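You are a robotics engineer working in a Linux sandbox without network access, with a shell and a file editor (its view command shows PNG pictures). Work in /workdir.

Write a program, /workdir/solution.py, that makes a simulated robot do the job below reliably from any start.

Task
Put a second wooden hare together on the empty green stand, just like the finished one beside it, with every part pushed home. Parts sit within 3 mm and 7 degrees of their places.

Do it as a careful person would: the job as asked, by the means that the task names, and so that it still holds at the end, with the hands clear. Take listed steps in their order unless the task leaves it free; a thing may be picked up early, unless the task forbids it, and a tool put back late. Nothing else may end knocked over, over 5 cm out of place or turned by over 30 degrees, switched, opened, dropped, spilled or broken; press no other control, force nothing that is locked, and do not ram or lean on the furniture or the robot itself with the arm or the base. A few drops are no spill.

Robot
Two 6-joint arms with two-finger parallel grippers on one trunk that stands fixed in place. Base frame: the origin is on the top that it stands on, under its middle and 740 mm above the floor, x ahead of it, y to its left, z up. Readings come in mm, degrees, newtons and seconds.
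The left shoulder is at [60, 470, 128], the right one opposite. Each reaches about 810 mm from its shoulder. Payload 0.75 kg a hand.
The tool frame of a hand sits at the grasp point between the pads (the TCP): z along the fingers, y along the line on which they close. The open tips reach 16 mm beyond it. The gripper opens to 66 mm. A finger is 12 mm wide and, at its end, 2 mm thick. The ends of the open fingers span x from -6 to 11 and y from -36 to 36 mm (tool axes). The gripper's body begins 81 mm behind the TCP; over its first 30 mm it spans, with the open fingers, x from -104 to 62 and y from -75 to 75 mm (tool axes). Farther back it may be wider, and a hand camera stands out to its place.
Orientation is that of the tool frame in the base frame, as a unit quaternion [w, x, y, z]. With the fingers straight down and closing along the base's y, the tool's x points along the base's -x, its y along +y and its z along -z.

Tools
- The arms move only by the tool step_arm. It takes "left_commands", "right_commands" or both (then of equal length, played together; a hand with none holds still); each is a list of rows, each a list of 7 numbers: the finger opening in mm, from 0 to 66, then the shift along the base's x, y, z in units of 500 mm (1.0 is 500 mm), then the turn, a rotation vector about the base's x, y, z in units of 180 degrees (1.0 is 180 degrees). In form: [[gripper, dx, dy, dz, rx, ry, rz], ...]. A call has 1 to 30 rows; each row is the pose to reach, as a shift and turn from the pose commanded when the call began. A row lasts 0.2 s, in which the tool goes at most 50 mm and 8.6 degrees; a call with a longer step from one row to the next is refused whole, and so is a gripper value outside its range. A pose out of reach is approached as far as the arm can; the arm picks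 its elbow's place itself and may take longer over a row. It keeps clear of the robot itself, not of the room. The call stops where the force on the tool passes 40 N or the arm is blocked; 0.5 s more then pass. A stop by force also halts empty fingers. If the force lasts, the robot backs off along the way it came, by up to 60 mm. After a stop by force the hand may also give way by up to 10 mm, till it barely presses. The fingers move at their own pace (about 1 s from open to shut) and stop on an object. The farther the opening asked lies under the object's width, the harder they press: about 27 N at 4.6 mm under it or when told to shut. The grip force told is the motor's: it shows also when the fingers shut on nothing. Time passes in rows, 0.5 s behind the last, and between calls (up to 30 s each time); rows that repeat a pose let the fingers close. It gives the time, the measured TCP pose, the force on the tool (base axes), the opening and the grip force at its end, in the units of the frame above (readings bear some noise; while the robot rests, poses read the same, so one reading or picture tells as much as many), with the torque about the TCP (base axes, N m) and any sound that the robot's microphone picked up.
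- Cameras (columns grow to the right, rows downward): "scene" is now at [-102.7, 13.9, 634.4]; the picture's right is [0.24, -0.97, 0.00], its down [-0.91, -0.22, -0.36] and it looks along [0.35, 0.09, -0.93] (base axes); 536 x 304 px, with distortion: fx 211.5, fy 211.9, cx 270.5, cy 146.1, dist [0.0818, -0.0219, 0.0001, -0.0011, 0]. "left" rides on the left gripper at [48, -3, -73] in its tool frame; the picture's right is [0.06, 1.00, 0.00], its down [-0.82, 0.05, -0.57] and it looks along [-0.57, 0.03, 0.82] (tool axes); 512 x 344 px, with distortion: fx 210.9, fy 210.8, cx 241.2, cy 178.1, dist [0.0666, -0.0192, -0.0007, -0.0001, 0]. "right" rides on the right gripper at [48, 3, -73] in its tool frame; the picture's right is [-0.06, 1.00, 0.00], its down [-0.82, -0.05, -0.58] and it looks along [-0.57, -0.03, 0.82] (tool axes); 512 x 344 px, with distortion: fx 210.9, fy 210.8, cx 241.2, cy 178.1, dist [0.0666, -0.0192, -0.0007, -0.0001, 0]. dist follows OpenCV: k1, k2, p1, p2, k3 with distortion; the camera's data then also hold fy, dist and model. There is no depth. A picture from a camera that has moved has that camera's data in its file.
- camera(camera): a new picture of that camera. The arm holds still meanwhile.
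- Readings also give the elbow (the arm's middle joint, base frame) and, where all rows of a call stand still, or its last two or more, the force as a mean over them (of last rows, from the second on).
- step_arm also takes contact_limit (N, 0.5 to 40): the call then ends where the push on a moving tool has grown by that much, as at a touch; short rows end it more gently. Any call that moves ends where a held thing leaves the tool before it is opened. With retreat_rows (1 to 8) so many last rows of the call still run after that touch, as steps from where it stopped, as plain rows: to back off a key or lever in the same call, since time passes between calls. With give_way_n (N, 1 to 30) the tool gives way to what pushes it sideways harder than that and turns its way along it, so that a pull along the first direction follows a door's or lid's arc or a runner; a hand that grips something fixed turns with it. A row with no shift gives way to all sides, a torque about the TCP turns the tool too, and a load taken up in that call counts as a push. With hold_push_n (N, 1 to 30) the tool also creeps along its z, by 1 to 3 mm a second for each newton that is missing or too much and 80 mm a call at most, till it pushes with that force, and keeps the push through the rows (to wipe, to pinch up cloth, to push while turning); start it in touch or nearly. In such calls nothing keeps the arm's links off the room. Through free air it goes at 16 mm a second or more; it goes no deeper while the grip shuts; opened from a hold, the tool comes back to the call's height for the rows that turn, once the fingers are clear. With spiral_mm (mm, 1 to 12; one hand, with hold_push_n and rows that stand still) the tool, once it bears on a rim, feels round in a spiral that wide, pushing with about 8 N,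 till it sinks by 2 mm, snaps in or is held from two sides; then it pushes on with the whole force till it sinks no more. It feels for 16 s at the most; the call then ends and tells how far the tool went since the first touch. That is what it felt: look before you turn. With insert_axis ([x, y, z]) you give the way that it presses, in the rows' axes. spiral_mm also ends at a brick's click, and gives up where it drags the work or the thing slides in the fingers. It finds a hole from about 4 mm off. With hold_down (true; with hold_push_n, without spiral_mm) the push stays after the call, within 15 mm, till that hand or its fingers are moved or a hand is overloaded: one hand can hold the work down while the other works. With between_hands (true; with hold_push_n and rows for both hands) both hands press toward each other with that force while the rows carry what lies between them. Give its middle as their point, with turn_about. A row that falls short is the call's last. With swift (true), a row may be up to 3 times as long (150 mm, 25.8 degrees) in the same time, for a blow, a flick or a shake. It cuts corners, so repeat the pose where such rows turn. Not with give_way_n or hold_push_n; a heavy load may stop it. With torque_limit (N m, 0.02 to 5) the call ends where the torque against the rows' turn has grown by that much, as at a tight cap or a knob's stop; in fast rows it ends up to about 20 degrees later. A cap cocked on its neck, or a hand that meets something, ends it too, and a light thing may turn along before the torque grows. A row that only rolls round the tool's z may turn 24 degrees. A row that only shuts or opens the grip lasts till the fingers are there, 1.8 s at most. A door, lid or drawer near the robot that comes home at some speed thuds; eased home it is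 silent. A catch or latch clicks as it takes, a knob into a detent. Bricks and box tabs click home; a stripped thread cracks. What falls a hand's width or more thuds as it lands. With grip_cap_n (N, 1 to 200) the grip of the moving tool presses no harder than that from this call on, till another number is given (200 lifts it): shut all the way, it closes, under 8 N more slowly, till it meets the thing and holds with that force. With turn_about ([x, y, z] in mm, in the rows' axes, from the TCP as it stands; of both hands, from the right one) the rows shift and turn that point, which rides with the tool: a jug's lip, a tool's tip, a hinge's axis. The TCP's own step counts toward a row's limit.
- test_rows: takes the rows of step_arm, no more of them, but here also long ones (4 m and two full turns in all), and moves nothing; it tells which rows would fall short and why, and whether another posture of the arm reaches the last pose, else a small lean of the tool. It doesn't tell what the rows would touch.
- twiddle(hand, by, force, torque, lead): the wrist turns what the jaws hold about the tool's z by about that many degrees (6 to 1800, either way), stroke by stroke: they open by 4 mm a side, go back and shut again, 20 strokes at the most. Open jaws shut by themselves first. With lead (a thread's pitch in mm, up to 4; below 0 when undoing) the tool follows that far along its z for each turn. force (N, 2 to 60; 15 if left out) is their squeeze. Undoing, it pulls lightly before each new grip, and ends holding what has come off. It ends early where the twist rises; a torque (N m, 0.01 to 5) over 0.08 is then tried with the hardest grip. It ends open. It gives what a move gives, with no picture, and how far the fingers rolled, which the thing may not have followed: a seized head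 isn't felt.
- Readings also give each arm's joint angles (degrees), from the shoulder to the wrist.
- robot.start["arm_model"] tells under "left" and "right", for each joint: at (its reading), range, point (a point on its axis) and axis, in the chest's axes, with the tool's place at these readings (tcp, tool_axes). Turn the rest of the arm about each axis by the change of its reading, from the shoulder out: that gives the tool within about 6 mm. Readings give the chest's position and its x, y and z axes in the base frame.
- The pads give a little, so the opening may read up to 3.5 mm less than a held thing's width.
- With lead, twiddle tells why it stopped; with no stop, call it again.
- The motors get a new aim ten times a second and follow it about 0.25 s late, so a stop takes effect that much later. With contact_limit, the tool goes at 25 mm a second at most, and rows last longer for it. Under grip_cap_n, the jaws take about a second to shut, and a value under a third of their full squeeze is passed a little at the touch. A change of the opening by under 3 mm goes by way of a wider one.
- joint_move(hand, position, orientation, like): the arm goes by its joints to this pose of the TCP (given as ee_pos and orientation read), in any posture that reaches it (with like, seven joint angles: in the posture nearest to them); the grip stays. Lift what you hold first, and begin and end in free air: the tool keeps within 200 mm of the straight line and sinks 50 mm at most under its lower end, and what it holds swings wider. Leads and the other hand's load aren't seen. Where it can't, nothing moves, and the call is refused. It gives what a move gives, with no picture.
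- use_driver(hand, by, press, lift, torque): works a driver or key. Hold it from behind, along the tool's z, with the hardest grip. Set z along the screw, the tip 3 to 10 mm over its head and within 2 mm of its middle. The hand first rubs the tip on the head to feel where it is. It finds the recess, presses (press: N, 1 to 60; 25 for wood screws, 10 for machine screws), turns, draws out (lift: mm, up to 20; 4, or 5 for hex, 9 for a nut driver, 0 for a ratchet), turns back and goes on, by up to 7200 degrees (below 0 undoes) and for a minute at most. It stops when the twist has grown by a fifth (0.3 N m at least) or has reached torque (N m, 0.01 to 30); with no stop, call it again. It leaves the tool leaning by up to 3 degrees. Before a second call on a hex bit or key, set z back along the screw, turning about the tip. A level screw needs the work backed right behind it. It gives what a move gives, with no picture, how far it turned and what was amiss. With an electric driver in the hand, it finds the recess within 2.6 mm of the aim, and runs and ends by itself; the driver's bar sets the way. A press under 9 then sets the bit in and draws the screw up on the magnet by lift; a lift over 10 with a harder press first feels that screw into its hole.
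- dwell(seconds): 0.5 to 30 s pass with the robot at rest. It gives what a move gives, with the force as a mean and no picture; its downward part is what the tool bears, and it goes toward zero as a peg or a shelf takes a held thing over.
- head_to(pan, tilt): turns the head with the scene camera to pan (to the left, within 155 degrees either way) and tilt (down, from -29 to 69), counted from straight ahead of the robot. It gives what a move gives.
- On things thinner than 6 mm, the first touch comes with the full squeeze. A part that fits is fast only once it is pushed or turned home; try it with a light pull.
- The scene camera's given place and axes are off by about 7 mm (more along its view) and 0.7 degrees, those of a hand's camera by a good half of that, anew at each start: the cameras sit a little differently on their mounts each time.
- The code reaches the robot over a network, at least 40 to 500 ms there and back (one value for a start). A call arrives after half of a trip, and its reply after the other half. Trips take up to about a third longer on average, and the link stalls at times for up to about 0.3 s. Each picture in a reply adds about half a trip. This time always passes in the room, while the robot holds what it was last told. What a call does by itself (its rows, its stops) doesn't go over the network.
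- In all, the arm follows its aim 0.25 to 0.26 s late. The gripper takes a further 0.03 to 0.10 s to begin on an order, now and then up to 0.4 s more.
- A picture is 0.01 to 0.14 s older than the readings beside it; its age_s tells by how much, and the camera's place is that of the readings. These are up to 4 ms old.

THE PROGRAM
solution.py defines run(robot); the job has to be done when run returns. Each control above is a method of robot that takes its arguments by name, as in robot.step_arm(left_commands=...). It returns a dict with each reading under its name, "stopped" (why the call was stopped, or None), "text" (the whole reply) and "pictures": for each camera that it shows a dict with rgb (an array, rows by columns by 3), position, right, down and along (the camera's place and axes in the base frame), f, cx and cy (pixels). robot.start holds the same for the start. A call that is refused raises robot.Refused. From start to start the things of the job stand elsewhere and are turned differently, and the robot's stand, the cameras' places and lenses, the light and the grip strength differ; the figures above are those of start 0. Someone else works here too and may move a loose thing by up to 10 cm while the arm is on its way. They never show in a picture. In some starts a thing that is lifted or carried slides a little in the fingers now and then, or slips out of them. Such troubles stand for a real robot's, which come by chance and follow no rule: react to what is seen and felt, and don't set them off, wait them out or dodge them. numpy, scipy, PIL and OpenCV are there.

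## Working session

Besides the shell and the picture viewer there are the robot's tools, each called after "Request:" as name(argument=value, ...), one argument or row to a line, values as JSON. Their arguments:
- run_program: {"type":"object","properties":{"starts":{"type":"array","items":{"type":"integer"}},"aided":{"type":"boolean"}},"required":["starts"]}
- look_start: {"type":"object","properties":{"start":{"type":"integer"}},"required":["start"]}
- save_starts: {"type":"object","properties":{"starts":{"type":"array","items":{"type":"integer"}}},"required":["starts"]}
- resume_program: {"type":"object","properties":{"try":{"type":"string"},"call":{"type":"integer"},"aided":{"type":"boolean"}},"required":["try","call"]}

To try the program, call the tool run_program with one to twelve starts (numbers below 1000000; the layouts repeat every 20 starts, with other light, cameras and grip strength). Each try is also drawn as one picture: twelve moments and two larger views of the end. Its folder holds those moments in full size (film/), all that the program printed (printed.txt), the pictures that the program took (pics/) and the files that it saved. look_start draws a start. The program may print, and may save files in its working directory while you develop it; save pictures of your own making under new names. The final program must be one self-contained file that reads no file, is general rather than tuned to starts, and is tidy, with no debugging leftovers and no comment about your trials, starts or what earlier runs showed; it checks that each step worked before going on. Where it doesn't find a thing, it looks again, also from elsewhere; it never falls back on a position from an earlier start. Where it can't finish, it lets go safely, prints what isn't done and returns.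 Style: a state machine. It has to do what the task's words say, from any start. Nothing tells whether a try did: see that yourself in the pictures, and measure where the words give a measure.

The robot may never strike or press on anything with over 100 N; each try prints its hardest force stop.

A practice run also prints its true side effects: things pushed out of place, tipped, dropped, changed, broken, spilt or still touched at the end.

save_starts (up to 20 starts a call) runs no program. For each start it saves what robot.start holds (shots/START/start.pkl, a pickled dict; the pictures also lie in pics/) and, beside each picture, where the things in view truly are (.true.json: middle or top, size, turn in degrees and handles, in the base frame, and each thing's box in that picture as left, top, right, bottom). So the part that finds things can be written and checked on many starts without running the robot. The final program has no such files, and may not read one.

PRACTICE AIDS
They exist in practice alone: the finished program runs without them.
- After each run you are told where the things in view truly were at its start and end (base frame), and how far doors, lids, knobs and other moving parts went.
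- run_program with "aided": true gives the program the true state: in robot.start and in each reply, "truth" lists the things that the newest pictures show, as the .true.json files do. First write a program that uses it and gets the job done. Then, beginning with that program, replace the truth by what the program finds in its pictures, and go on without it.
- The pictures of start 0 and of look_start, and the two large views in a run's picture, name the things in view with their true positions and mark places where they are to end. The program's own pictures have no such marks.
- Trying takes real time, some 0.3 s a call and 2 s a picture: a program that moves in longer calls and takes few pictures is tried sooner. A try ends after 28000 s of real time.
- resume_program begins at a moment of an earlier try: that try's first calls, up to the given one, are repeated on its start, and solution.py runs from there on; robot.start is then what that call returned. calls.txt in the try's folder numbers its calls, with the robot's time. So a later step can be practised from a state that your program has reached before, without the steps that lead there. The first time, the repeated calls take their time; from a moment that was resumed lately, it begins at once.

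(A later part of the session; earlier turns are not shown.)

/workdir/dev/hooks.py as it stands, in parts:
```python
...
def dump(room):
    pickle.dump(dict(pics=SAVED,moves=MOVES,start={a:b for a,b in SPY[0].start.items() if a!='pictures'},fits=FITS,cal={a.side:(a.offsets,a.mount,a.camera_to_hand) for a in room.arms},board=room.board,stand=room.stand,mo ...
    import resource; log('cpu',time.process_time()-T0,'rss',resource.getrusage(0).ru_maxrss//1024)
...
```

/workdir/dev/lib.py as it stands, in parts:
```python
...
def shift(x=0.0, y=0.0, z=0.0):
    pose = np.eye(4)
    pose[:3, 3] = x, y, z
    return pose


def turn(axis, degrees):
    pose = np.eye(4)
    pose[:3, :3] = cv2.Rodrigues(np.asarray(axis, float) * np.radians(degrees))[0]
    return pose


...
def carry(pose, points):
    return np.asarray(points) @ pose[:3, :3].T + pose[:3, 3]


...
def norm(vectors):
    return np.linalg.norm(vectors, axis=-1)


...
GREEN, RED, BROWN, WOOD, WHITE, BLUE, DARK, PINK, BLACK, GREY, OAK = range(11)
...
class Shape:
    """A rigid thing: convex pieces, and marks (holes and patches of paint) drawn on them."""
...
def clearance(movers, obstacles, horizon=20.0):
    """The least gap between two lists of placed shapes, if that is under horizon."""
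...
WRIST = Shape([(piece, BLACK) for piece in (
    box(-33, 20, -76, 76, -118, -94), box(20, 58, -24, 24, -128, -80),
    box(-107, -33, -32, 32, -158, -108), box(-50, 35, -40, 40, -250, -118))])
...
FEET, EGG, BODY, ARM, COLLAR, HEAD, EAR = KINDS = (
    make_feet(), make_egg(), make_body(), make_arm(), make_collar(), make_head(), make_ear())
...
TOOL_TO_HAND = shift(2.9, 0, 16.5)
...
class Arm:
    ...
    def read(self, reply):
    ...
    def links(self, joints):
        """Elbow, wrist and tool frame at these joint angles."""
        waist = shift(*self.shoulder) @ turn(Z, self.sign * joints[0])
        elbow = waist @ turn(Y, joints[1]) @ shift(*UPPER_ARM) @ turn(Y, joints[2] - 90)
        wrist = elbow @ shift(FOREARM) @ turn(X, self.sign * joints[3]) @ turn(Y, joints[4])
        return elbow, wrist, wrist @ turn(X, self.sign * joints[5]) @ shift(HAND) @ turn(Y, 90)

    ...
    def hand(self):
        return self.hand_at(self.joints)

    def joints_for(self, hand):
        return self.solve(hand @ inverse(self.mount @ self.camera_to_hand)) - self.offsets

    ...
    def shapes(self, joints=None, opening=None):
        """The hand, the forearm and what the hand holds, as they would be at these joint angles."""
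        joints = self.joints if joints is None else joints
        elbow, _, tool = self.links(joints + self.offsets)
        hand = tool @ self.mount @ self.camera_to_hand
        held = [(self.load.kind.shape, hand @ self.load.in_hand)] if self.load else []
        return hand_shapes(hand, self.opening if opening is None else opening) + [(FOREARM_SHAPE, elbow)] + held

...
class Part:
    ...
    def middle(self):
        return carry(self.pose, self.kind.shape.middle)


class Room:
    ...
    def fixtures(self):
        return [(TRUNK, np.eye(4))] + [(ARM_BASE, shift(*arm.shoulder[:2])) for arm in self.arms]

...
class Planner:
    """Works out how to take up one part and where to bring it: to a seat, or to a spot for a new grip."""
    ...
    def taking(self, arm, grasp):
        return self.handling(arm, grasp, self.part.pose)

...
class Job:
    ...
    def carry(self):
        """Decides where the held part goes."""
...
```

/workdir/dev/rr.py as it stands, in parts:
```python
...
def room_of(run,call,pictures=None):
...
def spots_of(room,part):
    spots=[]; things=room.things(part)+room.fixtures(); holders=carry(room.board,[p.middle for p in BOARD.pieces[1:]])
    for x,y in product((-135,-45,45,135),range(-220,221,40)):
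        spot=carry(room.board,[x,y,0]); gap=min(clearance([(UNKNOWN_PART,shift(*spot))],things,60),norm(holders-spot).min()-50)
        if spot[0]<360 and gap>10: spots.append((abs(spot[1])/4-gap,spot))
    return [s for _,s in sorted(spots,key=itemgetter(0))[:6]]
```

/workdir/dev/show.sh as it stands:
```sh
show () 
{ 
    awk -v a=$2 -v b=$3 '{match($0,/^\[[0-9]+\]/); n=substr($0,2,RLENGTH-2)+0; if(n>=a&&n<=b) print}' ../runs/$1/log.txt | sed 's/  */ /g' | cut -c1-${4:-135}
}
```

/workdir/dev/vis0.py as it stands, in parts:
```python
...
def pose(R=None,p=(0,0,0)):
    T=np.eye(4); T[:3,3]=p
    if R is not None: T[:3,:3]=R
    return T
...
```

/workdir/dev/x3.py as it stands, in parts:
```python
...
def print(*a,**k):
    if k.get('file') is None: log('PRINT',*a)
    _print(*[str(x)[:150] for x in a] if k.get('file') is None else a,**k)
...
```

```bash
cd /workdir/dev; export OMP_NUM_THREADS=1; . ./show.sh; show 026_start23 338 405 170; cat mv.py; python mv.py 026_start23 346 356 | cut -c1-200;  python mv.py 026_start23 386 392 | cut -c1-200
```

```text
[339] hare [-0.74 -0.76 -0.14 -0.29 -0.37 -0. ] 0.40/559 pic[97] 0.9s
[339] hare [-0.66 1.02 2.34 0.01 -0.06 -0.25] 0.63/608 pic[98] 0.1s
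[339] judge body 0 out 0.19 0.51/425 pic[98, 97] 0.3s
[339] == choose t=663 cpu=232 
[344] stock pic 99 lost [] missing []
[344] -> arm [ 224.6 -351.6 9.3] h-68.4 t87.8 right w 9 open 27 cost 5.8 0.2 z [ 0.06 0.74 -0.67]
[344] == pick t=680 cpu=243 arm
[346] loose True [-2.33 0.11 -1.53 0.63 0.16 -0.38] 0.40/95 pic[100]
[348] loose True [ 0.02 0.33 -0.16 0.14 0.01 -0.11] 0.39/99 pic[101]
[351] creep left 39.8 strain [ 0.67 7.5 -6.65] calls 3 F [ 0.9 -1.3 2. ]
[351] PRINT Setback: the fingers did not get round the arm
[351] == recover t=697 cpu=244 arm
[353] == choose t=700 cpu=244 
[356] stock pic 102 lost [] missing []
[356] -> arm [ 222.2 -351.2 7.5] h-64.6 t88.6 right w 21 open 39 cost 10.0 1.2 z [ 0.05 0.48 -0.88]
[356] == pick t=706 cpu=259 arm
[358] loose True [ 1.47 1.09 0.03 0.03 0.02 -0.15] 0.26/108 pic[103]
[360] loose True [-0.04 0.02 0.03 0.01 -0.02 -0.15] 0.25/110 pic[104]
[369] creep left 17.6 strain [ 0.59 5.48 -10.11] calls 9 F [ 0.5 -0.3 1.9]
[369] PRINT Setback: the fingers did not get round the arm
[369] == recover t=733 cpu=260 arm
[371] == choose t=736 cpu=260 
[374] stock pic 105 lost [] missing []
[374] -> arm [ 223.6 -350.1 7.5] h-64.5 t88.6 right w 9 open 27 cost 6.8 3.6 z [ 0.06 0.62 -0.78]
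[374] == pick t=741 cpu=280 arm
[376] loose True [-0.11 0.38 0.06 -0.01 0. -0.05] 0.26/102 pic[106]
[378] loose True [ 0.11 -0.13 0.2 -0.01 0. -0.07] 0.26/108 pic[107]
[381] creep left 34.4 strain [ 0.72 7.1 -8.94] calls 3 F [-0.2 0. 2.2]
[381] PRINT Setback: the fingers did not get round the arm
[381] == recover t=768 cpu=280 arm
[383] == choose t=771 cpu=280 
[386] stock pic 108 lost [] missing []
[386] -> arm [ 223.5 -349.8 7.8] h-65.1 t88.6 right w 21 open 39 cost 8.8 6.0 z [ 0.06 0.62 -0.78]
[386] == pick t=777 cpu=299 arm
[387] STOPPED stopped in row 18 (right hand): the arm was blocked (arm near the robot's body); the commanded pose is now the measured one
[387] PRINT Setback: stopped in row 18 (right hand): the arm was blocked (arm near the robot's body); the commanded pose is now the measured one
[387] == recover t=799 cpu=299 arm
[388] == choose t=801 cpu=299 
[391] stock pic 109 lost [] missing []
[391] -> arm [ 223.5 -349.8 7.8] h-65.1 t88.6 right w 9 open 27 cost 5.8 11.3 z [ 0.07 0.75 -0.66]
[391] == pick t=807 cpu=318 arm
[393] loose True [-1.81 -2.66 0.41 -0.24 0.21 -0.14] 0.36/97 pic[110]
[395] loose True [ 0.02 0.08 -0.02 -0.1 -0.07 0.04] 0.35/97 pic[111]
[398] creep left 43.4 strain [ 0.84 8.77 -7.87] calls 3 F [0.4 0.1 1.3]
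[398] PRINT Setback: the fingers did not get round the arm
[398] == recover t=834 cpu=319 arm
[400] == choose t=836 cpu=319 
[403] stock pic 112 lost [] missing []
[403] -> arm [ 221.7 -352.4 8.2] h-73.5 t88.2 right w 21 open 39 cost 10.0 12.2 z [ 0.05 0.47 -0.88]
[403] == pick t=843 cpu=344 arm
[404] STOPPED stopped in row 15 (right hand): the arm was blocked (arm near the robot's body); the commanded pose is now the measured one
[404] PRINT Setback: stopped in row 15 (right hand): the arm was blocked (arm near the robot's body); the commanded pose is now the measured one
[404] == recover t=871 cpu=344 arm
[405] == choose t=873 cpu=344 
"""python mv.py RUN from to : commands and readings"""
from lib import *
import pickle,sys,glob
np.set_printoptions(suppress=True,linewidth=220,precision=2)
D=pickle.load(open(f'/workdir/runs/{sys.argv[1]}/dump.pkl','rb')); a,b=map(int,sys.argv[2:4]); last={}
for n,k,r in D['moves']:
    side='left' if 'left_commands' in k else 'right'; rows=np.array(k[side+'_commands']); p=np.array(r[side+'_ee_pos']); q=np.delete(r[side+'_joint angles'],2)
    if a<=n<=b: print(n,side[0],len(rows),f'g{rows[-1,0]:.0f}','cmd',rows[-1,1:4]*500,rows[-1,4:]*180,'moved',p-last.get(side,(p,q))[0],'dq',q-last.get(side,(p,q))[1],'F',np.array(r[side+'_force']),f"w{r[side+'_gripper_width']:.1f}",'z',p[2],r['stopped'] or '')
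    last[side]=p,q
347 r 6 g27 cmd [ -5.39  24.26 -24.25] [ 1.24 -2.31  0.39] moved [-1.4  5.9 -5.4] dq [ 1.9  0.6  1.1  2.1 -2.2 -1.3] F [ 0.6 -0.9  2.5] w27.2 z 49.6 
349 r 1 g27 cmd [-4.34  0.72 -4.83] [ 1.27 -1.61 -0.32] moved [-0.1  0.1 -0.1] dq [0.  0.1 0.1 0.  0.  0. ] F [ 1.2 -1.2  2.3] w27.2 z 49.5 
350 r 1 g27 cmd [-0.15  3.65 -2.59] [-0.04  0.23  0.49] moved [0.  0.7 0. ] dq [ 0.2  0.   0.   0.1 -0.1  0. ] F [-0.7 -1.1  1.9] w27.2 z 49.5 
351 r 1 g27 cmd [ 0.31  2.97 -2.59] [-0.04  0.22  0.25] moved [ 0.4  0.9 -0.9] dq [ 0.2  0.2  0.   0.3 -0.3 -0.2] F [ 0.9 -1.3  2. ] w27.2 z 48.6 
352 r 1 g27 cmd [-0.67 -7.5   6.65] [0. 0. 0.] moved [-4.8 -6.1  3.7] dq [-2.2 -1.2  0.  -2.3  2.1  1. ] F [ 0.9  0.2 -2.9] w27.2 z 52.3 
353 r 8 g27 cmd [  2.7  -36.98  34.33] [-0.79 -0.72 -0.1 ] moved [  1.4 -35.4  34. ] dq [-11.   -6.   -5.   -9.5  12.1   3.2] F [-0.5  0.9 -3.5] w27.2 z 86.3 
354 r 18 g27 cmd [110.77 -26.4  201.37] [-34.8   36.55 -85.13] moved [114.  -28.8 200.3] dq [ 34.5   3.8 -58.  -43.3  24.5 146.8] F [-3.3 -0.5 -2.7] w27.2 z 286.6 
387 r 19 g39 cmd [-123.88   46.91 -236.7 ] [ 27.85 -30.88  86.81] moved [-111.2   41.4 -217.9] dq [ -20.4   -7.1   58.7   39.3  -36.  -129.1] F [-2.6  0.2 -1.4] w39.0 z 69.1 stopped in row 18 (right h
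388 r 7 g39 cmd [  0.4  -29.35  38.56] [-0.55 -0.38 -0.06] moved [  0.2 -28.4  37.2] dq [-8.7 -4.2 -5.7 -5.6 12.3  0.6] F [-0.4  0.9 -2.5] w39.0 z 106.3 
389 r 16 g39 cmd [107.28 -11.93 180.37] [-28.33  25.47 -83.41] moved [110.7 -13.5 179.3] dq [ 29.1  10.8 -52.4 -33.8  23.  127.9] F [-2.4  0.1 -3.1] w39.0 z 285.6 
392 r 21 g27 cmd [-117.4    65.04 -241.62] [ 35.61 -38.8   84.46] moved [-116.4   65.2 -234.7] dq [ -24.2    2.4   64.2   54.5  -37.  -153.2] F [ 0.5 -0.5  3.2] w27.2 z 50.9 
```

```bash
cd /workdir/dev; export OMP_NUM_THREADS=1; grep -l test_rows *.py; grep -n -B3 -A8 'test_rows' $(grep -l test_rows *.py | tail -1) | head -50; grep -rh -i 'fall short\|falls short\|would' ../runs/00[1-8]*/printed.txt | sort | uniq -c | sort -rn | head -12 | cut -c1-400
cat > bl1.py <<'E'
from rr import *
for run,calls in (('026_start23',(347,351,369,381,387,398,404,421,432,444)),('026_start20',None)):
    D,room=room_of(run,344)
    for n,k,r in D['moves']:
        if (calls and n in calls) or (not calls and r['stopped']):
            side='left' if 'left_commands' in k else 'right'; a=room.arms[side=='right']; a.read(r); S=a.shapes(); base=room.fixtures()[1+(side=='right')]
            el,wr,tool=a.links(a.joints)
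            print(n,a.joints.round(),'wrist',(wr[:3,3]-a.shoulder).round(),'elbow',el[:3,3].round(),'tcp',(tool[:3,3]-a.shoulder).round(),'gaps',[round(clearance([s],[base],200)) for s in S], r['stopped'] and r['stopped'][30:90])
E
python bl1.py
```

```text
e4.py
19-        for a in (0,90,180):
20-            jgo(d,'right',[200,-120,200],Rz(a)@DOWN)
21-            p=d.cmd['right'][0]; e=(np.array([x,0,15])-p)/500
22:            o=d.r.test_rows(right_commands=[[40,e[0],e[1],e[2],0,0,0]]) if x==140 or 1 else None
23-            print(x,a,o['text'][:300].replace('\n','|'), list(o.keys()) if x==140 else '')
      1 80 90 right hand would fall short: row 1 (row 1: the arm would meet the robot's body; short by 22.0 mm and 0.0 degrees; no clear posture reaches the last pose from here; it does with the tool turned by [0.0, 30.0, 0.0] degrees about the base axes) 
      1 80 180 right hand would fall short: row 1 (row 1: the arm would meet the robot's body; short by 53.0 mm and 0.0 degrees; no clear posture reaches the last pose from here; it does with the tool turned by [0.0, 15.0, 0.0] degrees about the base axes) 
      1 80 0 right hand would fall short: row 1 (row 1: the arm would meet the robot's body; short by 5.0 mm and 0.0 degrees; no clear posture reaches the last pose from here; it does with the tool turned by [-11.0, 11.0, 0.0] degrees about the base axes) 
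      1 60 90 right hand would fall short: row 1 (row 1: the arm would meet the robot's body; short by 47.0 mm and 0.0 degrees; no clear posture reaches the last pose from here) 
      1 60 180 right hand would fall short: row 1 (row 1: the arm would meet the robot's body; short by 72.0 mm and 0.0 degrees; no clear posture reaches the last pose from here; it does with the tool turned by [-21.0, 21.0, 0.0] degrees about the base axes) 
      1 60 0 right hand would fall short: row 1 (row 1: the arm would meet the robot's body; short by 27.0 mm and 0.0 degrees; no clear posture reaches the last pose from here; it does with the tool turned by [0.0, 15.0, 0.0] degrees about the base axes) 
      1 100 180 right hand would fall short: row 1 (row 1: the arm would meet the robot's body; short by 30.0 mm and 0.0 degrees; no clear posture reaches the last pose from here; it does with the tool turned by [-11.0, 11.0, 0.0] degrees about the base axes) 
347 [ -13.  -12.  158.   54.   62. -142.] wrist [162. -37.  58.] elbow [  58. -470.  434.] tcp [163. 109. -78.] gaps [37, 27, 22, 23] None
351 [ -12.  -11.  158.   55.   61. -142.] wrist [162. -36.  56.] elbow [  59. -470.  434.] tcp [163. 111. -79.] gaps [38, 26, 22, 22] None
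369 [  2. -20. 158.  39.  47.  63.] wrist [152.   6.  78.] elbow [  13. -472.  430.] tcp [153. 100. -98.] gaps [24, 21, 16, 18] None
381 [ -5. -17. 159.  50.  54.  48.] wrist [154. -14.  68.] elbow [  31. -467.  432.] tcp [157. 111. -88.] gaps [31, 25, 18, 16] None
387 [ -12.  -21.  153.   39.   65. -120.] wrist [168. -35. 102.] elbow [   7. -459.  429.] tcp [163.  83. -59.] gaps [41, 39, 22, 36] : the arm was blocked (arm near the robot's body); the comma
398 [ -16.  -12.  159.   54.   63. -145.] wrist [153. -43.  55.] elbow [  54. -469.  434.] tcp [157. 106. -77.] gaps [30, 26, 15, 18] None
404 [ -2. -26. 153.  31.  60.  62.] wrist [161.  -7. 117.] elbow [ -20. -467.  423.] tcp [158.  82. -61.] gaps [39, 42, 20, 36] : the arm was blocked (arm near the robot's body); the comma
421 [ -11.  -22.  154.   40.   63. -120.] wrist [164. -31. 101.] elbow [   3. -459.  428.] tcp [162.  86. -60.] gaps [39, 36, 20, 34] : the arm was blocked (arm near the robot's body); the comma
432 [ -15.  -13.  159.   54.   62. -144.] wrist [152. -41.  56.] elbow [  51. -468.  434.] tcp [157. 107. -78.] gaps [31, 26, 14, 17] None
444 [ -1. -26. 156.  34.  55.  68.] wrist [152.  -3. 101.] elbow [ -16. -469.  424.] tcp [152.  89. -76.] gaps [32, 34, 12, 24] None
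705 [ 80. -44. 133. -35.  47.  66.] wrist [  23. -130.  264.] elbow [ 31. 635. 384.] tcp [ 132. -252.  148.] gaps [159, 110, 92, 144] the arm was blocked (upper arm on something outside); the co
```

```bash
cd /workdir/dev; export OMP_NUM_THREADS=1; cat > bl2.py <<'E'
from rr import *
for f in sorted(glob.glob('/workdir/runs/02[06]_start*/dump.pkl')):
    run=f.split('/')[-2]
    try: D,room=room_of(run,100)
    except Exception as e: continue
    rows=[]
    for n,k,r in D['moves']:
        side='left' if 'left_commands' in k else 'right'; a=room.arms[side=='right']; a.read(r)
        el,wr,tool=a.links(a.joints); base=room.fixtures()[1+(side=='right')]
        near=norm((wr[:3,3]-a.shoulder)[:2])<300 or norm((tool[:3,3]-a.shoulder)[:2])<250
        g=[round(clearance([s],[base],80)) for s in a.shapes()[:4]] if near else [80]*4
        corner=carry(shift(*a.shoulder)@turn(Z,a.sign*a.joints[0])@turn(Y,a.joints[1]),[0,0,300])
        rows.append((n,g,a.joints.round(),corner.round(),tool[2,3],side,r['stopped']))
    w=sorted(rows,key=lambda r:min(r[1][2:]))[0]; y=max(rows,key=lambda r:r[3][1]); y2=min(rows,key=lambda r:r[3][1]); x=min(rows,key=lambda r:r[3][0])
    print(run,'gap',w[0],w[1],w[2][1:3],round(w[4]),'| ymax',y[0],y[3][1],round(y[4]),'ymin',y2[3][1],'xmin',x[3][0],'q2min',min(r[2][1] for r in rows),'low q2min',min(r[2][1] for r in rows if r[4]<70),[r[0] for r in rows if r[6]])
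E
python bl2.py; . ./show.sh; show 026_start20 700 712
```

```text
[701] grip 44.5 -> 44.5
[702] == check t=1522 cpu=390 collar
[704] hare [ 0.26 0.13 -0.15 0.23 -0. 0.22] 0.59/755 pic[232] 0.1s
[704] hare [-1.68 -2.65 0.96 -0.55 0.08 0.42] 0.56/218 pic[233] 0.1s
[704] judge collar 0 out 0.22 0.58/183 pic[233, 232] 0.2s
[704] == choose t=1522 cpu=390 
[705] STOPPED stopped in row 7 (left hand): the arm was blocked (upper arm on something outside); the commanded pose is now the measure
[705] PRINT Setback: stopped in row 7 (left hand): the arm was blocked (upper arm on something outside); the commanded pose is now the 
[705] == recover t=1529 cpu=395 collar
[706] == choose t=1532 cpu=395 
[711] stock pic 234 lost [] missing ['ear']Traceback (most recent call last):
  File "/workdir/dev/bl2.py", line 15, in <module>
    print(run,'gap',w[0],w[1],w[2][1:3],round(w[4]),'| ymax',y[0],y[3][1],round(y[4]),'ymin',y2[3][1],'xmin',x[3][0],'q2min',min(r[2][1] for r in rows),'low q2min',min(r[2][1] for r in rows if r[4]<70),[r[0] for r in rows if r[6]])
                                                                                                                                                                    ~~~^^^^^^^^^^^^^^^^^^^^^^^^^^^^^^^^^^
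ValueError: min() iterable argument is empty
```

```bash
cd /workdir/dev; export OMP_NUM_THREADS=1; sed -i 's/min(r\[2\]\[1\] for r in rows if r\[4\]<70)/min([99]+[r[2][1] for r in rows if r[4]<70])/' bl2.py; python bl2.py; python mv.py 026_start20 700 707 | cut -c1-250
```

```text
020_start20 gap 1 [80, 80, 80, 80] [-15.  95.] 284 | ymax 1 481.0 284 ymin -482.0 xmin -16.0 q2min -15.0 low q2min 99 []
020_start21 gap 56 [80, 65, 39, 80] [-35. 144.] 120 | ymax 56 636.0 120 ymin -535.0 xmin -20.0 q2min -35.0 low q2min -6.0 []
020_start23 gap 76 [44, 44, 33, 80] [-27. 145.] 94 | ymax 56 600.0 129 ymin -602.0 xmin -21.0 q2min -27.0 low q2min 7.0 []
020_start25 gap 91 [46, 45, 34, 80] [-25. 143.] 95 | ymax 104 614.0 92 ymin -595.0 xmin -27.0 q2min -29.0 low q2min -14.0 []
020_start26 gap 63 [33, 33, 24, 75] [-30. 146.] 96 | ymax 63 610.0 96 ymin -528.0 xmin -21.0 q2min -30.0 low q2min -5.0 []
020_start28 gap 581 [32, 38, 11, 28] [-37. 157.] 63 | ymax 594 623.0 212 ymin -587.0 xmin -79.0 q2min -37.0 low q2min -37.0 [569]
020_start30 gap 86 [48, 40, 14, 47] [-42. 153.] 91 | ymax 848 559.0 163 ymin -658.0 xmin -19.0 q2min -42.0 low q2min -15.0 []
020_start32 gap 82 [62, 50, 26, 68] [-37. 148.] 105 | ymax 51 653.0 118 ymin -595.0 xmin -71.0 q2min -38.0 low q2min -6.0 []
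020_start36 gap 87 [47, 24, 21, 49] [-37. 151.] 90 | ymax 51 607.0 116 ymin -552.0 xmin -100.0 q2min -37.0 low q2min -7.0 []
020_start38 gap 115 [80, 80, 27, 27] [-25. 156.] 123 | ymax 114 617.0 256 ymin -586.0 xmin -20.0 q2min -32.0 low q2min -1.0 []
026_start20 gap 317 [29, 24, 20, 80] [-14. 141.] 111 | ymax 705 677.0 276 ymin -625.0 xmin -63.0 q2min -44.0 low q2min -17.0 [705]
026_start23 gap 492 [28, 23, -1, 45] [-34. 152.] 94 | ymax 58 604.0 129 ymin -579.0 xmin -106.0 q2min -34.0 low q2min -28.0 [387, 404, 421, 472, 491]
026_start25 gap 97 [32, 32, 22, 76] [-32. 146.] 99 | ymax 94 621.0 90 ymin -620.0 xmin -19.0 q2min -32.0 low q2min -18.0 []
026_start26 gap 314 [80, 80, 14, 9] [-11. 162.] 47 | ymax 70 614.0 92 ymin -544.0 xmin -19.0 q2min -31.0 low q2min -11.0 []
026_start27 gap 291 [42, 27, 14, 51] [-35. 150.] 88 | ymax 870 591.0 123 ymin -669.0 xmin -100.0 q2min -50.0 low q2min -8.0 []
026_start28 gap 71 [41, 37, 29, 80] [-23. 143.] 87 | ymax 84 605.0 98 ymin -516.0 xmin -69.0 q2min -28.0 low q2min -26.0 []
026_start32 gap 90 [65, 46, 36, 80] [-29. 143.] 105 | ymax 775 633.0 160 ymin -587.0 xmin -60.0 q2min -33.0 low q2min -14.0 []
026_start35 gap 67 [58, 57, 18, 45] [-41. 153.] 86 | ymax 87 600.0 98 ymin -624.0 xmin -60.0 q2min -41.0 low q2min -12.0 []
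026_start38 gap 56 [80, 52, 49, 80] [-27. 139.] 118 | ymax 56 606.0 118 ymin -564.0 xmin -19.0 q2min -27.0 low q2min -8.0 []
026_start7 gap 62 [56, 46, 32, 56] [-28. 147.] 86 | ymax 391 588.0 195 ymin -592.0 xmin -19.0 q2min -28.0 low q2min -8.0 []
700 r 1 g0 cmd [ 0.03 -0.05  3.88] [0. 0. 0.] moved [-0.3 -0.7  0.1] dq [0.  0.  0.  0.  0.2 0. ] F [-0.7 -2.6  1.6] w28.5 z 114.9 
701 r 1 g44 cmd [0. 0. 0.] [0. 0. 0.] moved [-0.1  0.  -0.2] dq [0. 0. 0. 0. 0. 0.] F [0.  2.7 1.3] w44.5 z 114.7 
702 r 9 g44 cmd [ 1.42 -0.61 68.23] [ 2.5  -0.62 -0.  ] moved [ 0.5 -0.5 52.5] dq [ 0.  -1.1 -8.2 -0.1  8.7  0.1] F [-0.4  0.2 -2.4] w44.5 z 167.2 
705 l 18 g66 cmd [217.18 304.57  96.03] [30.22 51.28 54.73] moved [74.3 92.9 79.2] dq [-17.4 -18.9  -6.4  31.5  14.2 -20. ] F [ 0.6 -1.4  1.4] w65.9 z 275.6 stopped in row 7 (left hand): the arm was blocked (upper arm on something outside); the comma
706 r 7 g44 cmd [ 1.49 -0.35 27.08] [-1.93  0.48 -0.02] moved [ 0.8 -0.8 33.3] dq [ -0.1   2.1 -10.    0.    9.2   0. ] F [-1.6 -8.8 -2.8] w44.5 z 200.5 
707 l 13 g66 cmd [142.96 212.26  11.94] [31.01 45.09 25.67] moved [142.4 211.6  11.1] dq [-71.8  29.5 -38.3  35.8  52.6 -57.8] F [-2.5  0.2 -3.1] w65.9 z 286.7 
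```

```bash
cd /workdir/dev; export OMP_NUM_THREADS=1; python mv.py 026_start26 310 322 | cut -c1-200; . ./show.sh; show 026_start26 308 325; python sm.py 026_start26 026_start25 026_start38 026_start35 026_start7; cat > bl3.py <<'E'
from rr import *
for run,calls in (('026_start23',(351,369,381,387,398,404,421,432,444,492,500)),('026_start26',(312,314,316)),('026_start27',(291,)),('020_start28',(581,)),('020_start38',(115,))):
    D,room=room_of(run,344)
    for n,k,r in D['moves']:
        if n in calls:
            side='left' if 'left_commands' in k else 'right'; a=room.arms[side=='right']; a.read(r)
            el,wr,tool=a.links(a.joints); hand=tool@TOOL_TO_HAND; base=room.fixtures()[1+(side=='right')]
            print(run,n,a.joints.round(),'wrist',(wr[:3,3]-a.shoulder).round(),round(norm(wr[:3,3]-a.shoulder)),'tcp',(tool[:3,3]-a.shoulder).round(),[round(clearance([(Shape([(WRIST.points[p.corners],BLACK)]),hand)],[base],200)) for p in WRIST.pieces])
E
python bl3.py
```

```text
311 r 13 g24 cmd [ 205.38 -272.52  222.61] [ -4.63  14.08 -61.36] moved [ 205.5 -265.1  224.7] dq [-74.2  -9.2 -37.2  11.9  57.3 -20.6] F [-0.1  0.5 -3.6] w24.0 z 288.4 
314 r 21 g27 cmd [-216.15  239.28 -248.17] [ 24.92 -45.54  55.93] moved [-216.9  237.1 -241.7] dq [  91.     4.1   67.7 -114.   -66.8  136.5] F [-1.1  1.5  0.6] w26.8 z 46.7 
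315 r 1 g27 cmd [0. 0. 0.] [0. 0. 0.] moved [-0.4 -0.3 -0.4] dq [ 0.   0.   0.   0.  -0.1  0. ] F [-0.7  0.2  0.2] w26.8 z 46.3 
317 r 5 g27 cmd [11.02 31.79 -5.97] [ 0.25 -0.11 -0.24] moved [11.8 26.8 -8. ] dq [-5.2  6.8 -4.7 -8.3 -1.2  4.6] F [-1.  -2.8  1. ] w26.8 z 38.3 
319 r 1 g27 cmd [ 0.55  1.27 -4.33] [-0.1  -0.72  0.39] moved [-0.4  1.4 -4.2] dq [ 0.   1.5 -0.1 -2.1  0.8  1.8] F [ 0.2 -2.9  1.3] w26.8 z 34.1 
320 r 1 g27 cmd [ 1.31  2.08 -3.4 ] [-0.48 -0.06 -0.1 ] moved [ 1.   2.1 -4.1] dq [-0.2  1.4 -0.5 -0.6  0.3  0.4] F [ 0.8 -3.7  0.5] w26.8 z 30.0 
321 r 1 g27 cmd [ 1.86  2.98 -2.08] [ 0.1   0.29 -0.29] moved [ 2.3  2.9 -2.5] dq [-0.7  1.1 -0.5 -1.3  0.   1. ] F [-0.2 -3.7  1.6] w26.8 z 27.5 
322 r 1 g27 cmd [ 1.07  3.09 -2.43] [0.1  0.27 0.07] moved [ 0.6  3.8 -0.9] dq [-0.2  0.8 -0.7 -0.5  0.1  0.7] F [-1.  -3.5  0.8] w26.8 z 26.6 
[308] grip 23.9 -> 23.5
[310] loose True [ 0.63 -0.06 0.21 1.85 1.53 -0.64] 0.34/123 pic[91]
[310] == choose t=714 cpu=227 
[313] stock pic 92 lost [] missing []
[313] -> arm [ 111.7 -169.1 7.8] h131.0 t90.6 right w 9 open 27 cost 5.8 0.8 z [ 0.37 0.68 -0.63]
[313] == pick t=721 cpu=244 arm
[316] loose True [-0.68 0.07 1.31 -1.57 -0.04 0.04] 0.38/97 pic[93]
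[318] loose True [-0.13 0.41 -0.28 -0.22 -0.2 0.1 ] 0.32/134 pic[94]
[323] creep left -0.7 strain [0. 0. 0.] calls 5 F [ 0.1 -1.4 0.2]
[324] grip 0.0 -> 7.9
--- 026_start26
 [103] feet A 17.9(0.4) <chec 1,-5,0> J0.56/0.73
 [164] egg A 4.6(0.7) J-0.51/0.57
 [222] body A 12.1(1.0) J0.05/0.52
 [283] arm set_down let_go
 [313] arm set_down let_go
 [341] arm A 6.9(0.3) J0.24/0.73
 [394] arm set_down let_go
 [423] arm A 7.9(0.7) J1.55/0.60
 [470] collar A 16.1(0.9) J0.20/0.54
 [526] head A 5.8(0.7) J0.24/0.62
 [584] ear A 6.1(0.4) J-0.06/0.76
 [648] ear A 3.3(0.8) J0.13/0.73 review review !The hare is complete.
--- 026_start25
 [108] feet A A 20.4(0.7) J0.21/0.63
 [178] egg A 5.4(0.8) J-0.13/0.63
 [235] body A 11.3(0.9) J-0.23/0.43
 [296] arm set_down let_go
 [327] arm set_down let_go
 [355] arm A 11.6(3.2)x 7.1(0.6) J1.25/0.66
 [434] arm A 12.0(1.5)x <ente 1,5,-0> 11.7(1.4)x 8.2(0.9) <push 0,7,-2> J0.62/0.67
 [560] collar A 12.7(0.4) J0.30/0.56
 [621] head A 4.9(0.3) J0.37/0.67
 [681] ear A 5.2(0.3) J-0.15/0.69
 [743] ear A 6.3(1.1) J-0.31/0.61 review review !The hare is complete.
--- 026_start38
 [98] feet A 19.1(0.7) J0.44/0.70
 [159] egg set_down let_go
 [188] egg gone
 [200] egg A A 5.7(0.3) J-0.17/0.60
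 [274] body A 11.1(0.4) J0.34/0.51
 [335] arm set_down let_go
 [370] arm A 11.2(1.2)x 7.1(0.8) J0.23/0.70
 [455] arm set_down let_go
 [484] arm A 8.5(0.5) J0.43/0.68
 [534] collar A 15.5(1.4) J-0.14/0.56
 [593] head A 7.5(0.2) J0.26/0.65
 [650] ear A 6.1(0.8) J0.14/0.67
 [714] ear A 6.9(0.3) J-0.26/0.71 review review !The hare is complete.
--- 026_start35
 [103] feet A 19.0(0.3) J0.33/0.74
 [164] egg A 2.9(0.7) J-0.36/0.61
 [229] body A 6.7(0.1) J0.17/0.57
 [289] arm A 8.8(0.3) J0.90/0.72
 [336] arm set_down let_go
 [362] arm A 6.3(0.4) J0.82/0.59
 [410] collar A 14.0(1.5) J-0.13/0.56
 [475] head A 6.1(0.2) J0.12/0.66
 [532] ear A 3.8(0.2) J-0.29/0.82
 [592] ear A 10.6(1.6)x 4.1(0.4) J-0.02/0.70 review review !The hare is complete.
--- 026_start7
 [102] feet A 18.9(0.4) J0.41/0.71
 [160] egg A 5.0(0.5) J-0.15/0.64
 [211] body A 11.1(0.3) J0.21/0.58
 [269] arm A 8.6(0.3) J0.97/0.76
 [322] arm A 6.5(0.2) J0.36/0.71
 [376] collar A 13.0(0.2) J0.51/0.60
 [427] head A 8.3(0.7) J0.23/0.66
 [488] ear A 10.6(1.5)x 4.0(0.4) J0.01/0.78
 [588] ear A 2.4(1.2) J-0.28/0.67 review review review !The hare is complete.
026_start23 351 [ -12.  -11.  158.   55.   61. -142.] wrist [162. -36.  56.] 175 tcp [163. 111. -79.] [21, 27, 60, 50]
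026_start23 369 [  2. -20. 158.  39.  47.  63.] wrist [152.   6.  78.] 171 tcp [153. 100. -98.] [13, 66, 31, 41]
026_start23 381 [ -5. -17. 159.  50.  54.  48.] wrist [154. -14.  68.] 169 tcp [157. 111. -88.] [14, 70, 16, 43]
026_start23 387 [ -12.  -21.  153.   39.   65. -120.] wrist [168. -35. 102.] 199 tcp [163.  83. -59.] [19, 54, 63, 51]
026_start23 398 [ -16.  -12.  159.   54.   63. -145.] wrist [153. -43.  55.] 169 tcp [157. 106. -77.] [13, 21, 52, 42]
026_start23 404 [ -2. -26. 153.  31.  60.  62.] wrist [161.  -7. 117.] 199 tcp [158.  82. -61.] [17, 70, 60, 50]
026_start23 421 [ -11.  -22.  154.   40.   63. -120.] wrist [164. -31. 101.] 195 tcp [162.  86. -60.] [18, 53, 60, 49]
026_start23 432 [ -15.  -13.  159.   54.   62. -144.] wrist [152. -41.  56.] 168 tcp [157. 107. -78.] [13, 21, 51, 41]
026_start23 444 [ -1. -26. 156.  34.  55.  68.] wrist [152.  -3. 101.] 182 tcp [152.  89. -76.] [10, 64, 48, 40]
026_start23 492 [-12. -34. 152.  28.  71.  68.] wrist [143. -29. 144.] 205 tcp [144.  62. -34.] [-2, 49, 41, 33]
026_start23 500 [ 51.   0. 134. -13.  63. -30.] wrist [174. 215.  92.] 292 tcp [173. 148. -96.] [78, 80, 136, 103]
026_start26 314 [  99.  -11.  162. -114.   33.  145.] wrist [-24. 144.  43.] 152 tcp [ 55. 279. -81.] [63, 45, 105, 12]
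026_start27 291 [ 55. -35. 150.  17.  59. -74.] wrist [ 86. 122. 152.] 213 tcp [ 58. 170. -40.] [15, 42, 81, 30]
020_start28 581 [ 40. -37. 157.  15.  49.   7.] wrist [ 97.  81. 126.] 179 tcp [102. 138. -65.] [39, 14, 88, 20]
020_start38 115 [  76.  -25.  156. -118.   16.  129.] wrist [  37. -149.  100.] 183 tcp [ 124. -294.   -5.] [108, 92, 139, 28]
```

```bash
cd /workdir/dev; export OMP_NUM_THREADS=1; cat > bl4.py <<'E'
from rr import *
import re
for f in sorted(glob.glob('/workdir/runs/02[06]_start*/dump.pkl')):
    run=f.split('/')[-2]
    try: D,room=room_of(run,100)
    except Exception as e: continue
    L=open(f.replace('dump.pkl','log.txt')).read()
    out=[]
    grips=[int(m[1]) for m in re.finditer(r'\[(\d+)\]    grip 0.0',L)]
    for n,k,r in D['moves']:
        if n in grips:
            side='left' if 'left_commands' in k else 'right'; a=room.arms[side=='right']; a.read(r); base=room.fixtures()[1+(side=='right')]
            g=[[round(clearance([s],[base],80)) for s in a.shapes(a.joints_for(a.hand@shift(z=-b)),40)[:4]] for b in (0,45)]
            if np.min(g)<45: out.append((n,g))
    if out: print(run,out)
D,room=room_of('026_start23',344)
part=min((p for p in room.loose if p.kind is ARM),key=lambda p:norm(p.middle[:2]-(218,-342)))
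pl=Planner(room,part,spots_of(room,part),[])
for arm,g in pl.holds:
    c,o=pl.taking(arm,g)
    if c<20:
        h=part.pose@g.hand; base=room.fixtures()[1+(arm.side=='right')]
        print(arm.side,g.width,round(g.cost,1),round(c,1),h[:3,2],h[:3,0],[[round(clearance([s],[base],80)) for s in arm.shapes(arm.joints_for(h@shift(z=-b)),o)[:4]] for b in (0,45)])
E
python bl4.py
```

```text
020_start21 [(797, [[80, 80, 66, 43], [80, 80, 24, 26]])]
020_start25 [(117, [[55, 52, 45, 80], [71, 70, 41, 80]])]
020_start28 [(589, [[24, 16, 19, 12], [34, 38, 11, 29]])]
020_start36 [(506, [[35, 31, 45, 80], [51, 52, 61, 80]])]
026_start20 [(669, [[49, 39, 58, 51], [56, 67, 58, 80]])]
026_start25 [(119, [[55, 52, 45, 80], [71, 71, 42, 80]])]
026_start26 [(324, [[80, 80, 48, 32], [80, 80, 22, 17]])]
026_start35 [(345, [[32, 31, 41, 51], [46, 63, 45, 80]])]
right 9 6.8 0.2 [ 0.06  0.61 -0.79] [0.04 0.79 0.61] [[25, 23, 13, 16], [34, 34, 19, 23]]
right 9 8.0 0.0 [ 0.05  0.46 -0.88] [0.05 0.88 0.47] [[33, 31, 22, 24], [45, 46, 26, 31]]
right 9 10.2 0.0 [ 0.03  0.22 -0.97] [0.06 0.97 0.22] [[45, 44, 41, 39], [59, 59, 40, 52]]
right 9 12 0.0 [ 0.02 -0.04 -1.  ] [ 0.07  1.   -0.04] [[56, 58, 56, 80], [74, 78, 56, 80]]
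right 9 12 0.0 [-0.   -0.3  -0.96] [ 0.07  0.95 -0.3 ] [[65, 69, 74, 80], [80, 80, 80, 80]]
right 9 12 0.2 [-0.02 -0.53 -0.85] [ 0.07  0.84 -0.53] [[71, 80, 80, 80], [80, 80, 80, 80]]
right 9 12 5.6 [-0.04 -0.73 -0.68] [ 0.06  0.68 -0.73] [[74, 80, 80, 80], [80, 80, 80, 80]]
right 9 5.8 0.2 [ 0.06  0.74 -0.67] [-0.03 -0.67 -0.74] [[28, 20, 17, 15], [33, 27, 18, 19]]
right 9 6.2 0.2 [ 0.06  0.68 -0.73] [-0.04 -0.73 -0.68] [[28, 23, 23, 15], [34, 33, 19, 21]]
right 9 6.8 0.1 [ 0.06  0.61 -0.79] [-0.04 -0.79 -0.61] [[30, 28, 27, 18], [39, 39, 20, 24]]
right 9 8.0 0.0 [ 0.05  0.46 -0.88] [-0.05 -0.88 -0.47] [[39, 36, 36, 27], [49, 49, 24, 34]]
right 9 10.2 0.0 [ 0.03  0.22 -0.97] [-0.06 -0.97 -0.22] [[51, 49, 43, 43], [62, 62, 41, 54]]
right 9 12 0.0 [ 0.02 -0.04 -1.  ] [-0.07 -1.    0.04] [[59, 64, 58, 80], [73, 80, 80, 80]]
right 9 12 0.0 [-0.   -0.3  -0.96] [-0.07 -0.95  0.3 ] [[66, 72, 80, 80], [80, 80, 80, 80]]
right 9 12 0.1 [-0.02 -0.53 -0.85] [-0.07 -0.84  0.53] [[71, 80, 80, 80], [80, 80, 80, 80]]
right 21 8.2 4.1 [ 0.06  0.68 -0.73] [0.04 0.73 0.68] [[15, 8, 8, 13], [24, 28, 7, 20]]
right 21 8.8 3.6 [ 0.06  0.61 -0.79] [0.04 0.79 0.61] [[14, 8, 9, 13], [26, 31, 7, 21]]
right 21 10.0 0.2 [ 0.05  0.46 -0.88] [0.05 0.88 0.47] [[20, 13, 19, 17], [33, 36, 13, 27]]
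right 21 12.2 0.0 [ 0.03  0.22 -0.97] [0.06 0.97 0.22] [[31, 24, 28, 30], [43, 42, 19, 46]]
right 21 14 0.0 [ 0.02 -0.04 -1.  ] [ 0.07  1.   -0.04] [[39, 33, 46, 49], [54, 58, 43, 80]]
right 21 14 0.0 [-0.   -0.3  -0.96] [ 0.07  0.95 -0.3 ] [[45, 43, 58, 80], [63, 68, 59, 80]]
right 21 14 0.1 [-0.02 -0.53 -0.85] [ 0.07  0.84 -0.53] [[51, 55, 66, 80], [68, 80, 80, 80]]
right 21 7.8 3.8 [ 0.06  0.74 -0.67] [-0.03 -0.67 -0.74] [[15, 7, 15, 14], [21, 26, 7, 20]]
right 21 8.2 3.5 [ 0.06  0.68 -0.73] [-0.04 -0.73 -0.68] [[15, 8, 17, 12], [25, 31, 7, 20]]
right 21 8.8 1.3 [ 0.06  0.61 -0.79] [-0.04 -0.79 -0.61] [[17, 11, 19, 12], [28, 31, 10, 21]]
right 21 10.0 0.0 [ 0.05  0.46 -0.88] [-0.05 -0.88 -0.47] [[25, 18, 25, 19], [35, 37, 17, 29]]
right 21 12.2 0.0 [ 0.03  0.22 -0.97] [-0.06 -0.97 -0.22] [[34, 27, 41, 33], [46, 42, 30, 48]]
right 21 14 0.0 [ 0.02 -0.04 -1.  ] [-0.07 -1.    0.04] [[42, 37, 57, 52], [54, 65, 51, 80]]
right 21 14 0.0 [-0.   -0.3  -0.96] [-0.07 -0.95  0.3 ] [[47, 48, 63, 80], [60, 75, 80, 80]]
right 21 14 0.0 [-0.02 -0.53 -0.85] [-0.07 -0.84  0.53] [[51, 60, 66, 80], [65, 80, 80, 80]]
```

```bash
cd /workdir/dev; . ./show.sh; show 026_start32 314 470 260 | grep -v 'held\|joint base'
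```

```text
[315] == carry t=595 cpu=212 arm
[315] -> (1, 0) False
[315] == approach t=595 cpu=212 arm
[318] watcher (array([-163., 59., 63.]), 'own', array([ -2., -35., 81.])) 1.0s
[320] hare [ 1. 1.49 1.54 -0.25 -0.08 -0.54] 0.53/434 pic[96] 0.2s
[320] hare [-0.41 -1.43 -1.48 0.19 0.13 0.71] 0.55/466 pic[97] 0.1s
[320] sight out 34.87 aside [-0.25 0. -4.58] turn [ 0.04 -2.03 1.85]
[320] == line_up t=608 cpu=214 arm
[323] hare [ 0.23 -0.76 -1.17 0.04 0.11 -0.38] 0.50/462 pic[98] 0.2s
[323] hare [-0.62 -0.93 0.06 0.08 0.07 1.2 ] 0.55/468 pic[99] 0.1s
[323] sight out 25.15 aside [-0.96 0. 1.63] turn [ 0.22 -0.95 -0.16]
[323] == enter t=610 cpu=215 arm
[328] thread -6 123456:11.3/1.1/F5 123456:11.2/0.5/F6 123456:8.0/0.9/F5 123456:7.4/0.7/F5 123456:3.7/0.6/F5 strain 0.8
[330] hare [-0.58 -0.31 0.45 0.02 0.29 0.07] 0.52/430 pic[100] 0.1s
[330] hare [-0.3 -0.98 0.32 -0.03 -0.06 1.14] 0.54/463 pic[101] 0.1s
[330] sight out 15.43 aside [-0.27 0. -0.45] turn [ 1.08 1.14 -0.51]
[343] thread 4.5 456:2.0/0.3/F-3 123456:1.6/0.8/F5 5:2.9/1.6/F1 456:1.7/1.1/F-1 3456:1.8/1.0/F-3 456:1.6/0.7/F0 456:0.7/1.4/F1 456:1.8/2.1/F1 146:1.9/0.9/F0 456:1.0/1.3/F-0 123456:-1.0/2.2/F6 123456:-2.4/2.4/F7 123456:-4.4/2.8/F5 strain 0.0
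[345] hare [ 0.11 3.59 0.13 -0.12 0.01 0.24] 0.43/489 pic[102] 0.1s
[345] hare [ 0.25 -1.92 0.95 -0.35 0.12 0.61] 0.56/471 pic[103] 0.1s
[345] sight out 11.53 aside [-2.17 0. 1.77] turn [ 0.58 0.14 -1.27]
[347] thread 4.5 123456:-2.8/2.7/F6 123456:-4.9/2.5/F6 strain 0.0
[349] hare [-0.02 4.08 -0.14 -0.1 0.02 -0.24] 0.40/488 pic[104] 0.1s
[349] hare [ 0.48 -2. 1.25 -0.41 0.07 0.58] 0.53/453 pic[105] 0.1s
[349] sight out 11.43 aside [-2.61 0. 1. ] turn [ 0.37 -0.58 -2.02]
[350] == line_up t=630 cpu=217 arm
[353] hare [ 0.33 -0.39 -0.93 -0.34 -0.24 -0.2 ] 0.50/453 pic[106] 0.2s
[353] hare [-0.51 -1.52 2.5 0.17 0.15 0.78] 0.59/462 pic[107] 0.1s
[353] sight out 25.64 aside [-0.49 0. 2.01] turn [0.38 0.16 1.86]
[353] == enter t=631 cpu=218 arm
[357] thread -6 123456:12.7/1.0/F-1 123456:11.0/1.0/F5 123456:6.8/1.9/F5 146:6.6/1.2/F1 strain 0.1
[359] hare [-0.22 0.17 0.94 0.17 0.13 -0.07] 0.49/448 pic[108] 0.2s
[359] hare [-0.44 -1.72 1.78 -0.02 0.03 0.79] 0.59/453 pic[109] 0.1s
[359] sight out 18.78 aside [-0.38 0. 0.49] turn [-0.19 0.25 0.75]
[373] thread 4.5 5:7.4/0.2/F1 123456:5.9/1.2/F4 356:5.5/1.1/F2 45:6.1/0.6/F-0 56:6.9/0.4/F1 123456:5.1/2.2/F5 3456:2.8/1.9/F1 246:3.2/0.4/F2 123456:2.0/1.5/F3 356:1.0/1.3/F0 456:1.0/0.1/F1 123456:-0.8/1.6/F6 123456:-3.4/1.8/F6 123456:-4.9/1.9/F5 strain 0.0
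[375] hare [-0.16 4.14 0.21 0.05 0.25 -1.05] 0.40/482 pic[110] 0.1s
[375] hare [-0.34 -1.86 2.01 -0.41 0.18 0.62] 0.52/454 pic[111] 0.1s
[375] sight out 11.35 aside [-0.89 0. 2. ] turn [1.09 0.88 0.72]
[377] thread 4.5 123456:-3.1/2.3/F6 123456:-5.8/2.7/F7 strain 0.0
[379] hare [ 0.78 5.07 -0.29 0.07 -0.29 -0.57] 0.41/490 pic[112] 0.1s
[379] hare [-0.31 -1.83 2.18 -0.51 0.26 0.64] 0.49/444 pic[113] 0.1s
[379] sight out 11.54 aside [-1.47 0. 2.1 ] turn [0.58 1.03 0.96]
[380] == line_up t=651 cpu=220 arm
[383] hare [ 0.04 0.1 -0.61 0.02 0.06 0.1 ] 0.51/452 pic[114] 0.2s
[383] hare [-1.22 -1.65 3.17 -0.04 0. 0.96] 0.57/455 pic[115] 0.1s
[383] sight out 24.95 aside [-1.01 0. 1.1 ] turn [ 1.16 -2.66 0.4 ]
[383] == enter t=652 cpu=220 arm
[388] thread -6 123456:12.0/1.0/F5 123456:10.8/1.0/F5 123456:8.4/1.7/F5 123456:8.4/2.1/F3 123456:4.7/1.2/F5 strain 1.0
[390] hare [-0.28 -0.19 0.69 0.08 0.03 0.01] 0.52/435 pic[116] 0.2s
[390] hare [-1.07 -1.43 2.62 -0.11 0.03 0.97] 0.57/452 pic[117] 0.1s
[390] sight out 16.61 aside [0.04 0. 1.01] turn [ 1.76 -3.13 0.32]
[404] thread 4.5 456:5.0/1.5/F-3 456:5.8/0.5/F-4 4:7.1/1.2/F-1 123456:4.1/1.2/F4 456:3.0/0.8/F0 356:2.8/1.3/F-3 46:2.9/0.9/F-0 46:2.7/0.6/F2 456:3.7/1.8/F2 456:2.8/0.5/F1 123456:-0.3/2.4/F5 123456:-1.1/2.6/F6 123456:-3.6/3.1/F6 123456:-5.8/2.8/F6 strain 0.2
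[406] hare [ 0.93 4.8 -0.53 -0.15 -0.13 -0.49] 0.44/459 pic[118] 0.1s
[406] hare [-1.03 -1.6 3. -0.36 0.33 0.57] 0.50/436 pic[119] 0.1s
[406] sight out 11.60 aside [-2.24 0. -1.98] turn [ 1.14 -2.47 -0.77]
[408] thread 4.5 123456:-3.2/2.9/F5 123456:-5.2/3.1/F7 strain 0.0
[410] hare [ 0.2 4.39 0.04 -0.16 0.01 -0.85] 0.44/463 pic[120] 0.2s
[410] hare [-0.76 -1.42 2.84 -0.33 0.22 0.44] 0.46/419 pic[121] 0.1s
[410] sight out 11.48 aside [-2.35 0. -2.71] turn [ 0.89 -2.08 -0.53]
[411] == line_up t=673 cpu=223 arm
[414] hare [-0.1 0.47 0.07 0.04 -0.02 -0.23] 0.51/452 pic[122] 0.2s
[414] hare [-1.33 -1.65 2.89 0.02 0.14 0.71] 0.56/424 pic[123] 0.1s
[414] sight out 25.62 aside [-3.03 0. 2.02] turn [0.74 3.57 1. ]
[414] == enter t=674 cpu=223 arm
[418] thread -6 123456:11.8/1.2/F0 123456:8.6/1.0/F4 123456:6.9/0.8/F5 456:5.4/0.9/F-1 strain 0.0
[420] hare [-0.25 -0.21 0.33 0.01 -0. -0.07] 0.48/445 pic[124] 0.1s
[420] hare [-1.09 -1.42 2.58 0. 0.15 0.78] 0.56/421 pic[125] 0.1s
[420] sight out 17.39 aside [-0.91 0. 0.59] turn [0.17 3.1 0.65]
[435] thread 4.5 146:4.9/2.0/F-3 456:5.7/0.4/F-3 123456:6.0/2.3/F4 3456:4.7/2.5/F4 246:4.5/0.9/F3 56:3.2/0.8/F-2 46:3.0/0.8/F-2 46:3.1/0.7/F-4 46:3.1/0.7/F-4 46:4.1/3.1/F-1 123456:2.9/2.7/F6 123456:0.5/2.8/F5 123456:-0.9/3.1/F6 123456:-2.5/3.4/F7 123456:-3.8/6
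[437] hare [ 2.76 3.1 0.22 -0.34 -0.08 2.18] 0.44/432 pic[126] 0.1s
[437] hare [-0.73 -1.23 2.52 -0.1 0.03 0.94] 0.53/433 pic[127] 0.1s
[437] sight out 11.84 aside [-2.36 0. -3.1 ] turn [ 0.78 3.87 -3.02]
[440] thread 4.5 123456:-2.0/4.7/F11 123456:-3.4/7.0/F11 123456:-6.0/7.9/F11 strain 0.0
[442] hare [ 5.46 5.08 1.41 -1.26 -0.4 6.03] 0.42/443 pic[128] 1.3s
[442] hare [ 0.26 -1.67 2.2 -0.36 0.34 0.83] 0.51/457 pic[129] 0.1s
[442] sight out 11.83 aside [-0.86 0. -4.9 ] turn [-0.2 3.16 -9.06]
[443] == line_up t=696 cpu=226 arm
[446] hare [ 1.13 0.22 -2.27 1.35 0.4 0.45] 0.45/447 pic[130] 0.2s
[446] hare [-1.53 -1.18 3.16 0.21 0.38 0.69] 0.55/469 pic[131] 0.1s
[446] sight out 23.75 aside [-0.2 0. 4.45] turn [2.19 0.75 0.36]
[449] hare [-0.11 0.4 1.16 0.72 -0.28 -0.66] 0.50/453 pic[132] 0.2s
[449] hare [-1.71 -1.58 2.1 -0.47 0.48 1.07] 0.53/461 pic[133] 0.1s
[449] sight out 25.38 aside [1.36 0. 0.2 ] turn [ 0.32 -0.56 0.19]
[449] == enter t=699 cpu=227 arm
[453] thread -6 123456:12.0/2.1/F4 123456:8.6/0.4/F4 123456:7.1/0.3/F5 123456:4.6/0.9/F5 strain 0.0
[455] hare [0.01 0.08 0.27 0.05 0.08 0.08] 0.48/434 pic[134] 0.1s
[455] hare [-1.57 -1.66 1.79 -0.53 0.43 1.1 ] 0.54/458 pic[135] 0.1s
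[455] sight out 16.61 aside [0.12 0. 0.26] turn [ 0.11 -0.06 0.8 ]
[468] thread 4.5 45:5.3/0.9/F-1 45:4.3/0.9/F1 56:5.0/0.9/F-0 46:5.0/1.5/F-2 456:4.8/1.3/F-2 46:4.7/0.3/F-3 123456:4.4/1.2/F4 456:4.7/0.5/F1 123456:1.5/0.5/F5 56:-0.6/0.9/F-0 123456:-1.6/0.5/F5 123456:-2.2/1.5/F8 123456:-5.1/1.9/F7 strain 1.0
[470] hare [0.1 0.21 0.13 0.03 0.42 1.4 ] 0.46/490 pic[136] 0.2s
[470] hare [-1.1 -1.36 1.63 -0.44 0.28 0.65] 0.55/459 pic[137] 0.1s
[470] sight out 6.84 aside [-0.33 0. -0.08] turn [ 0.42 -0.1 -1.21]
[470] == push_home t=714 cpu=229 arm
```

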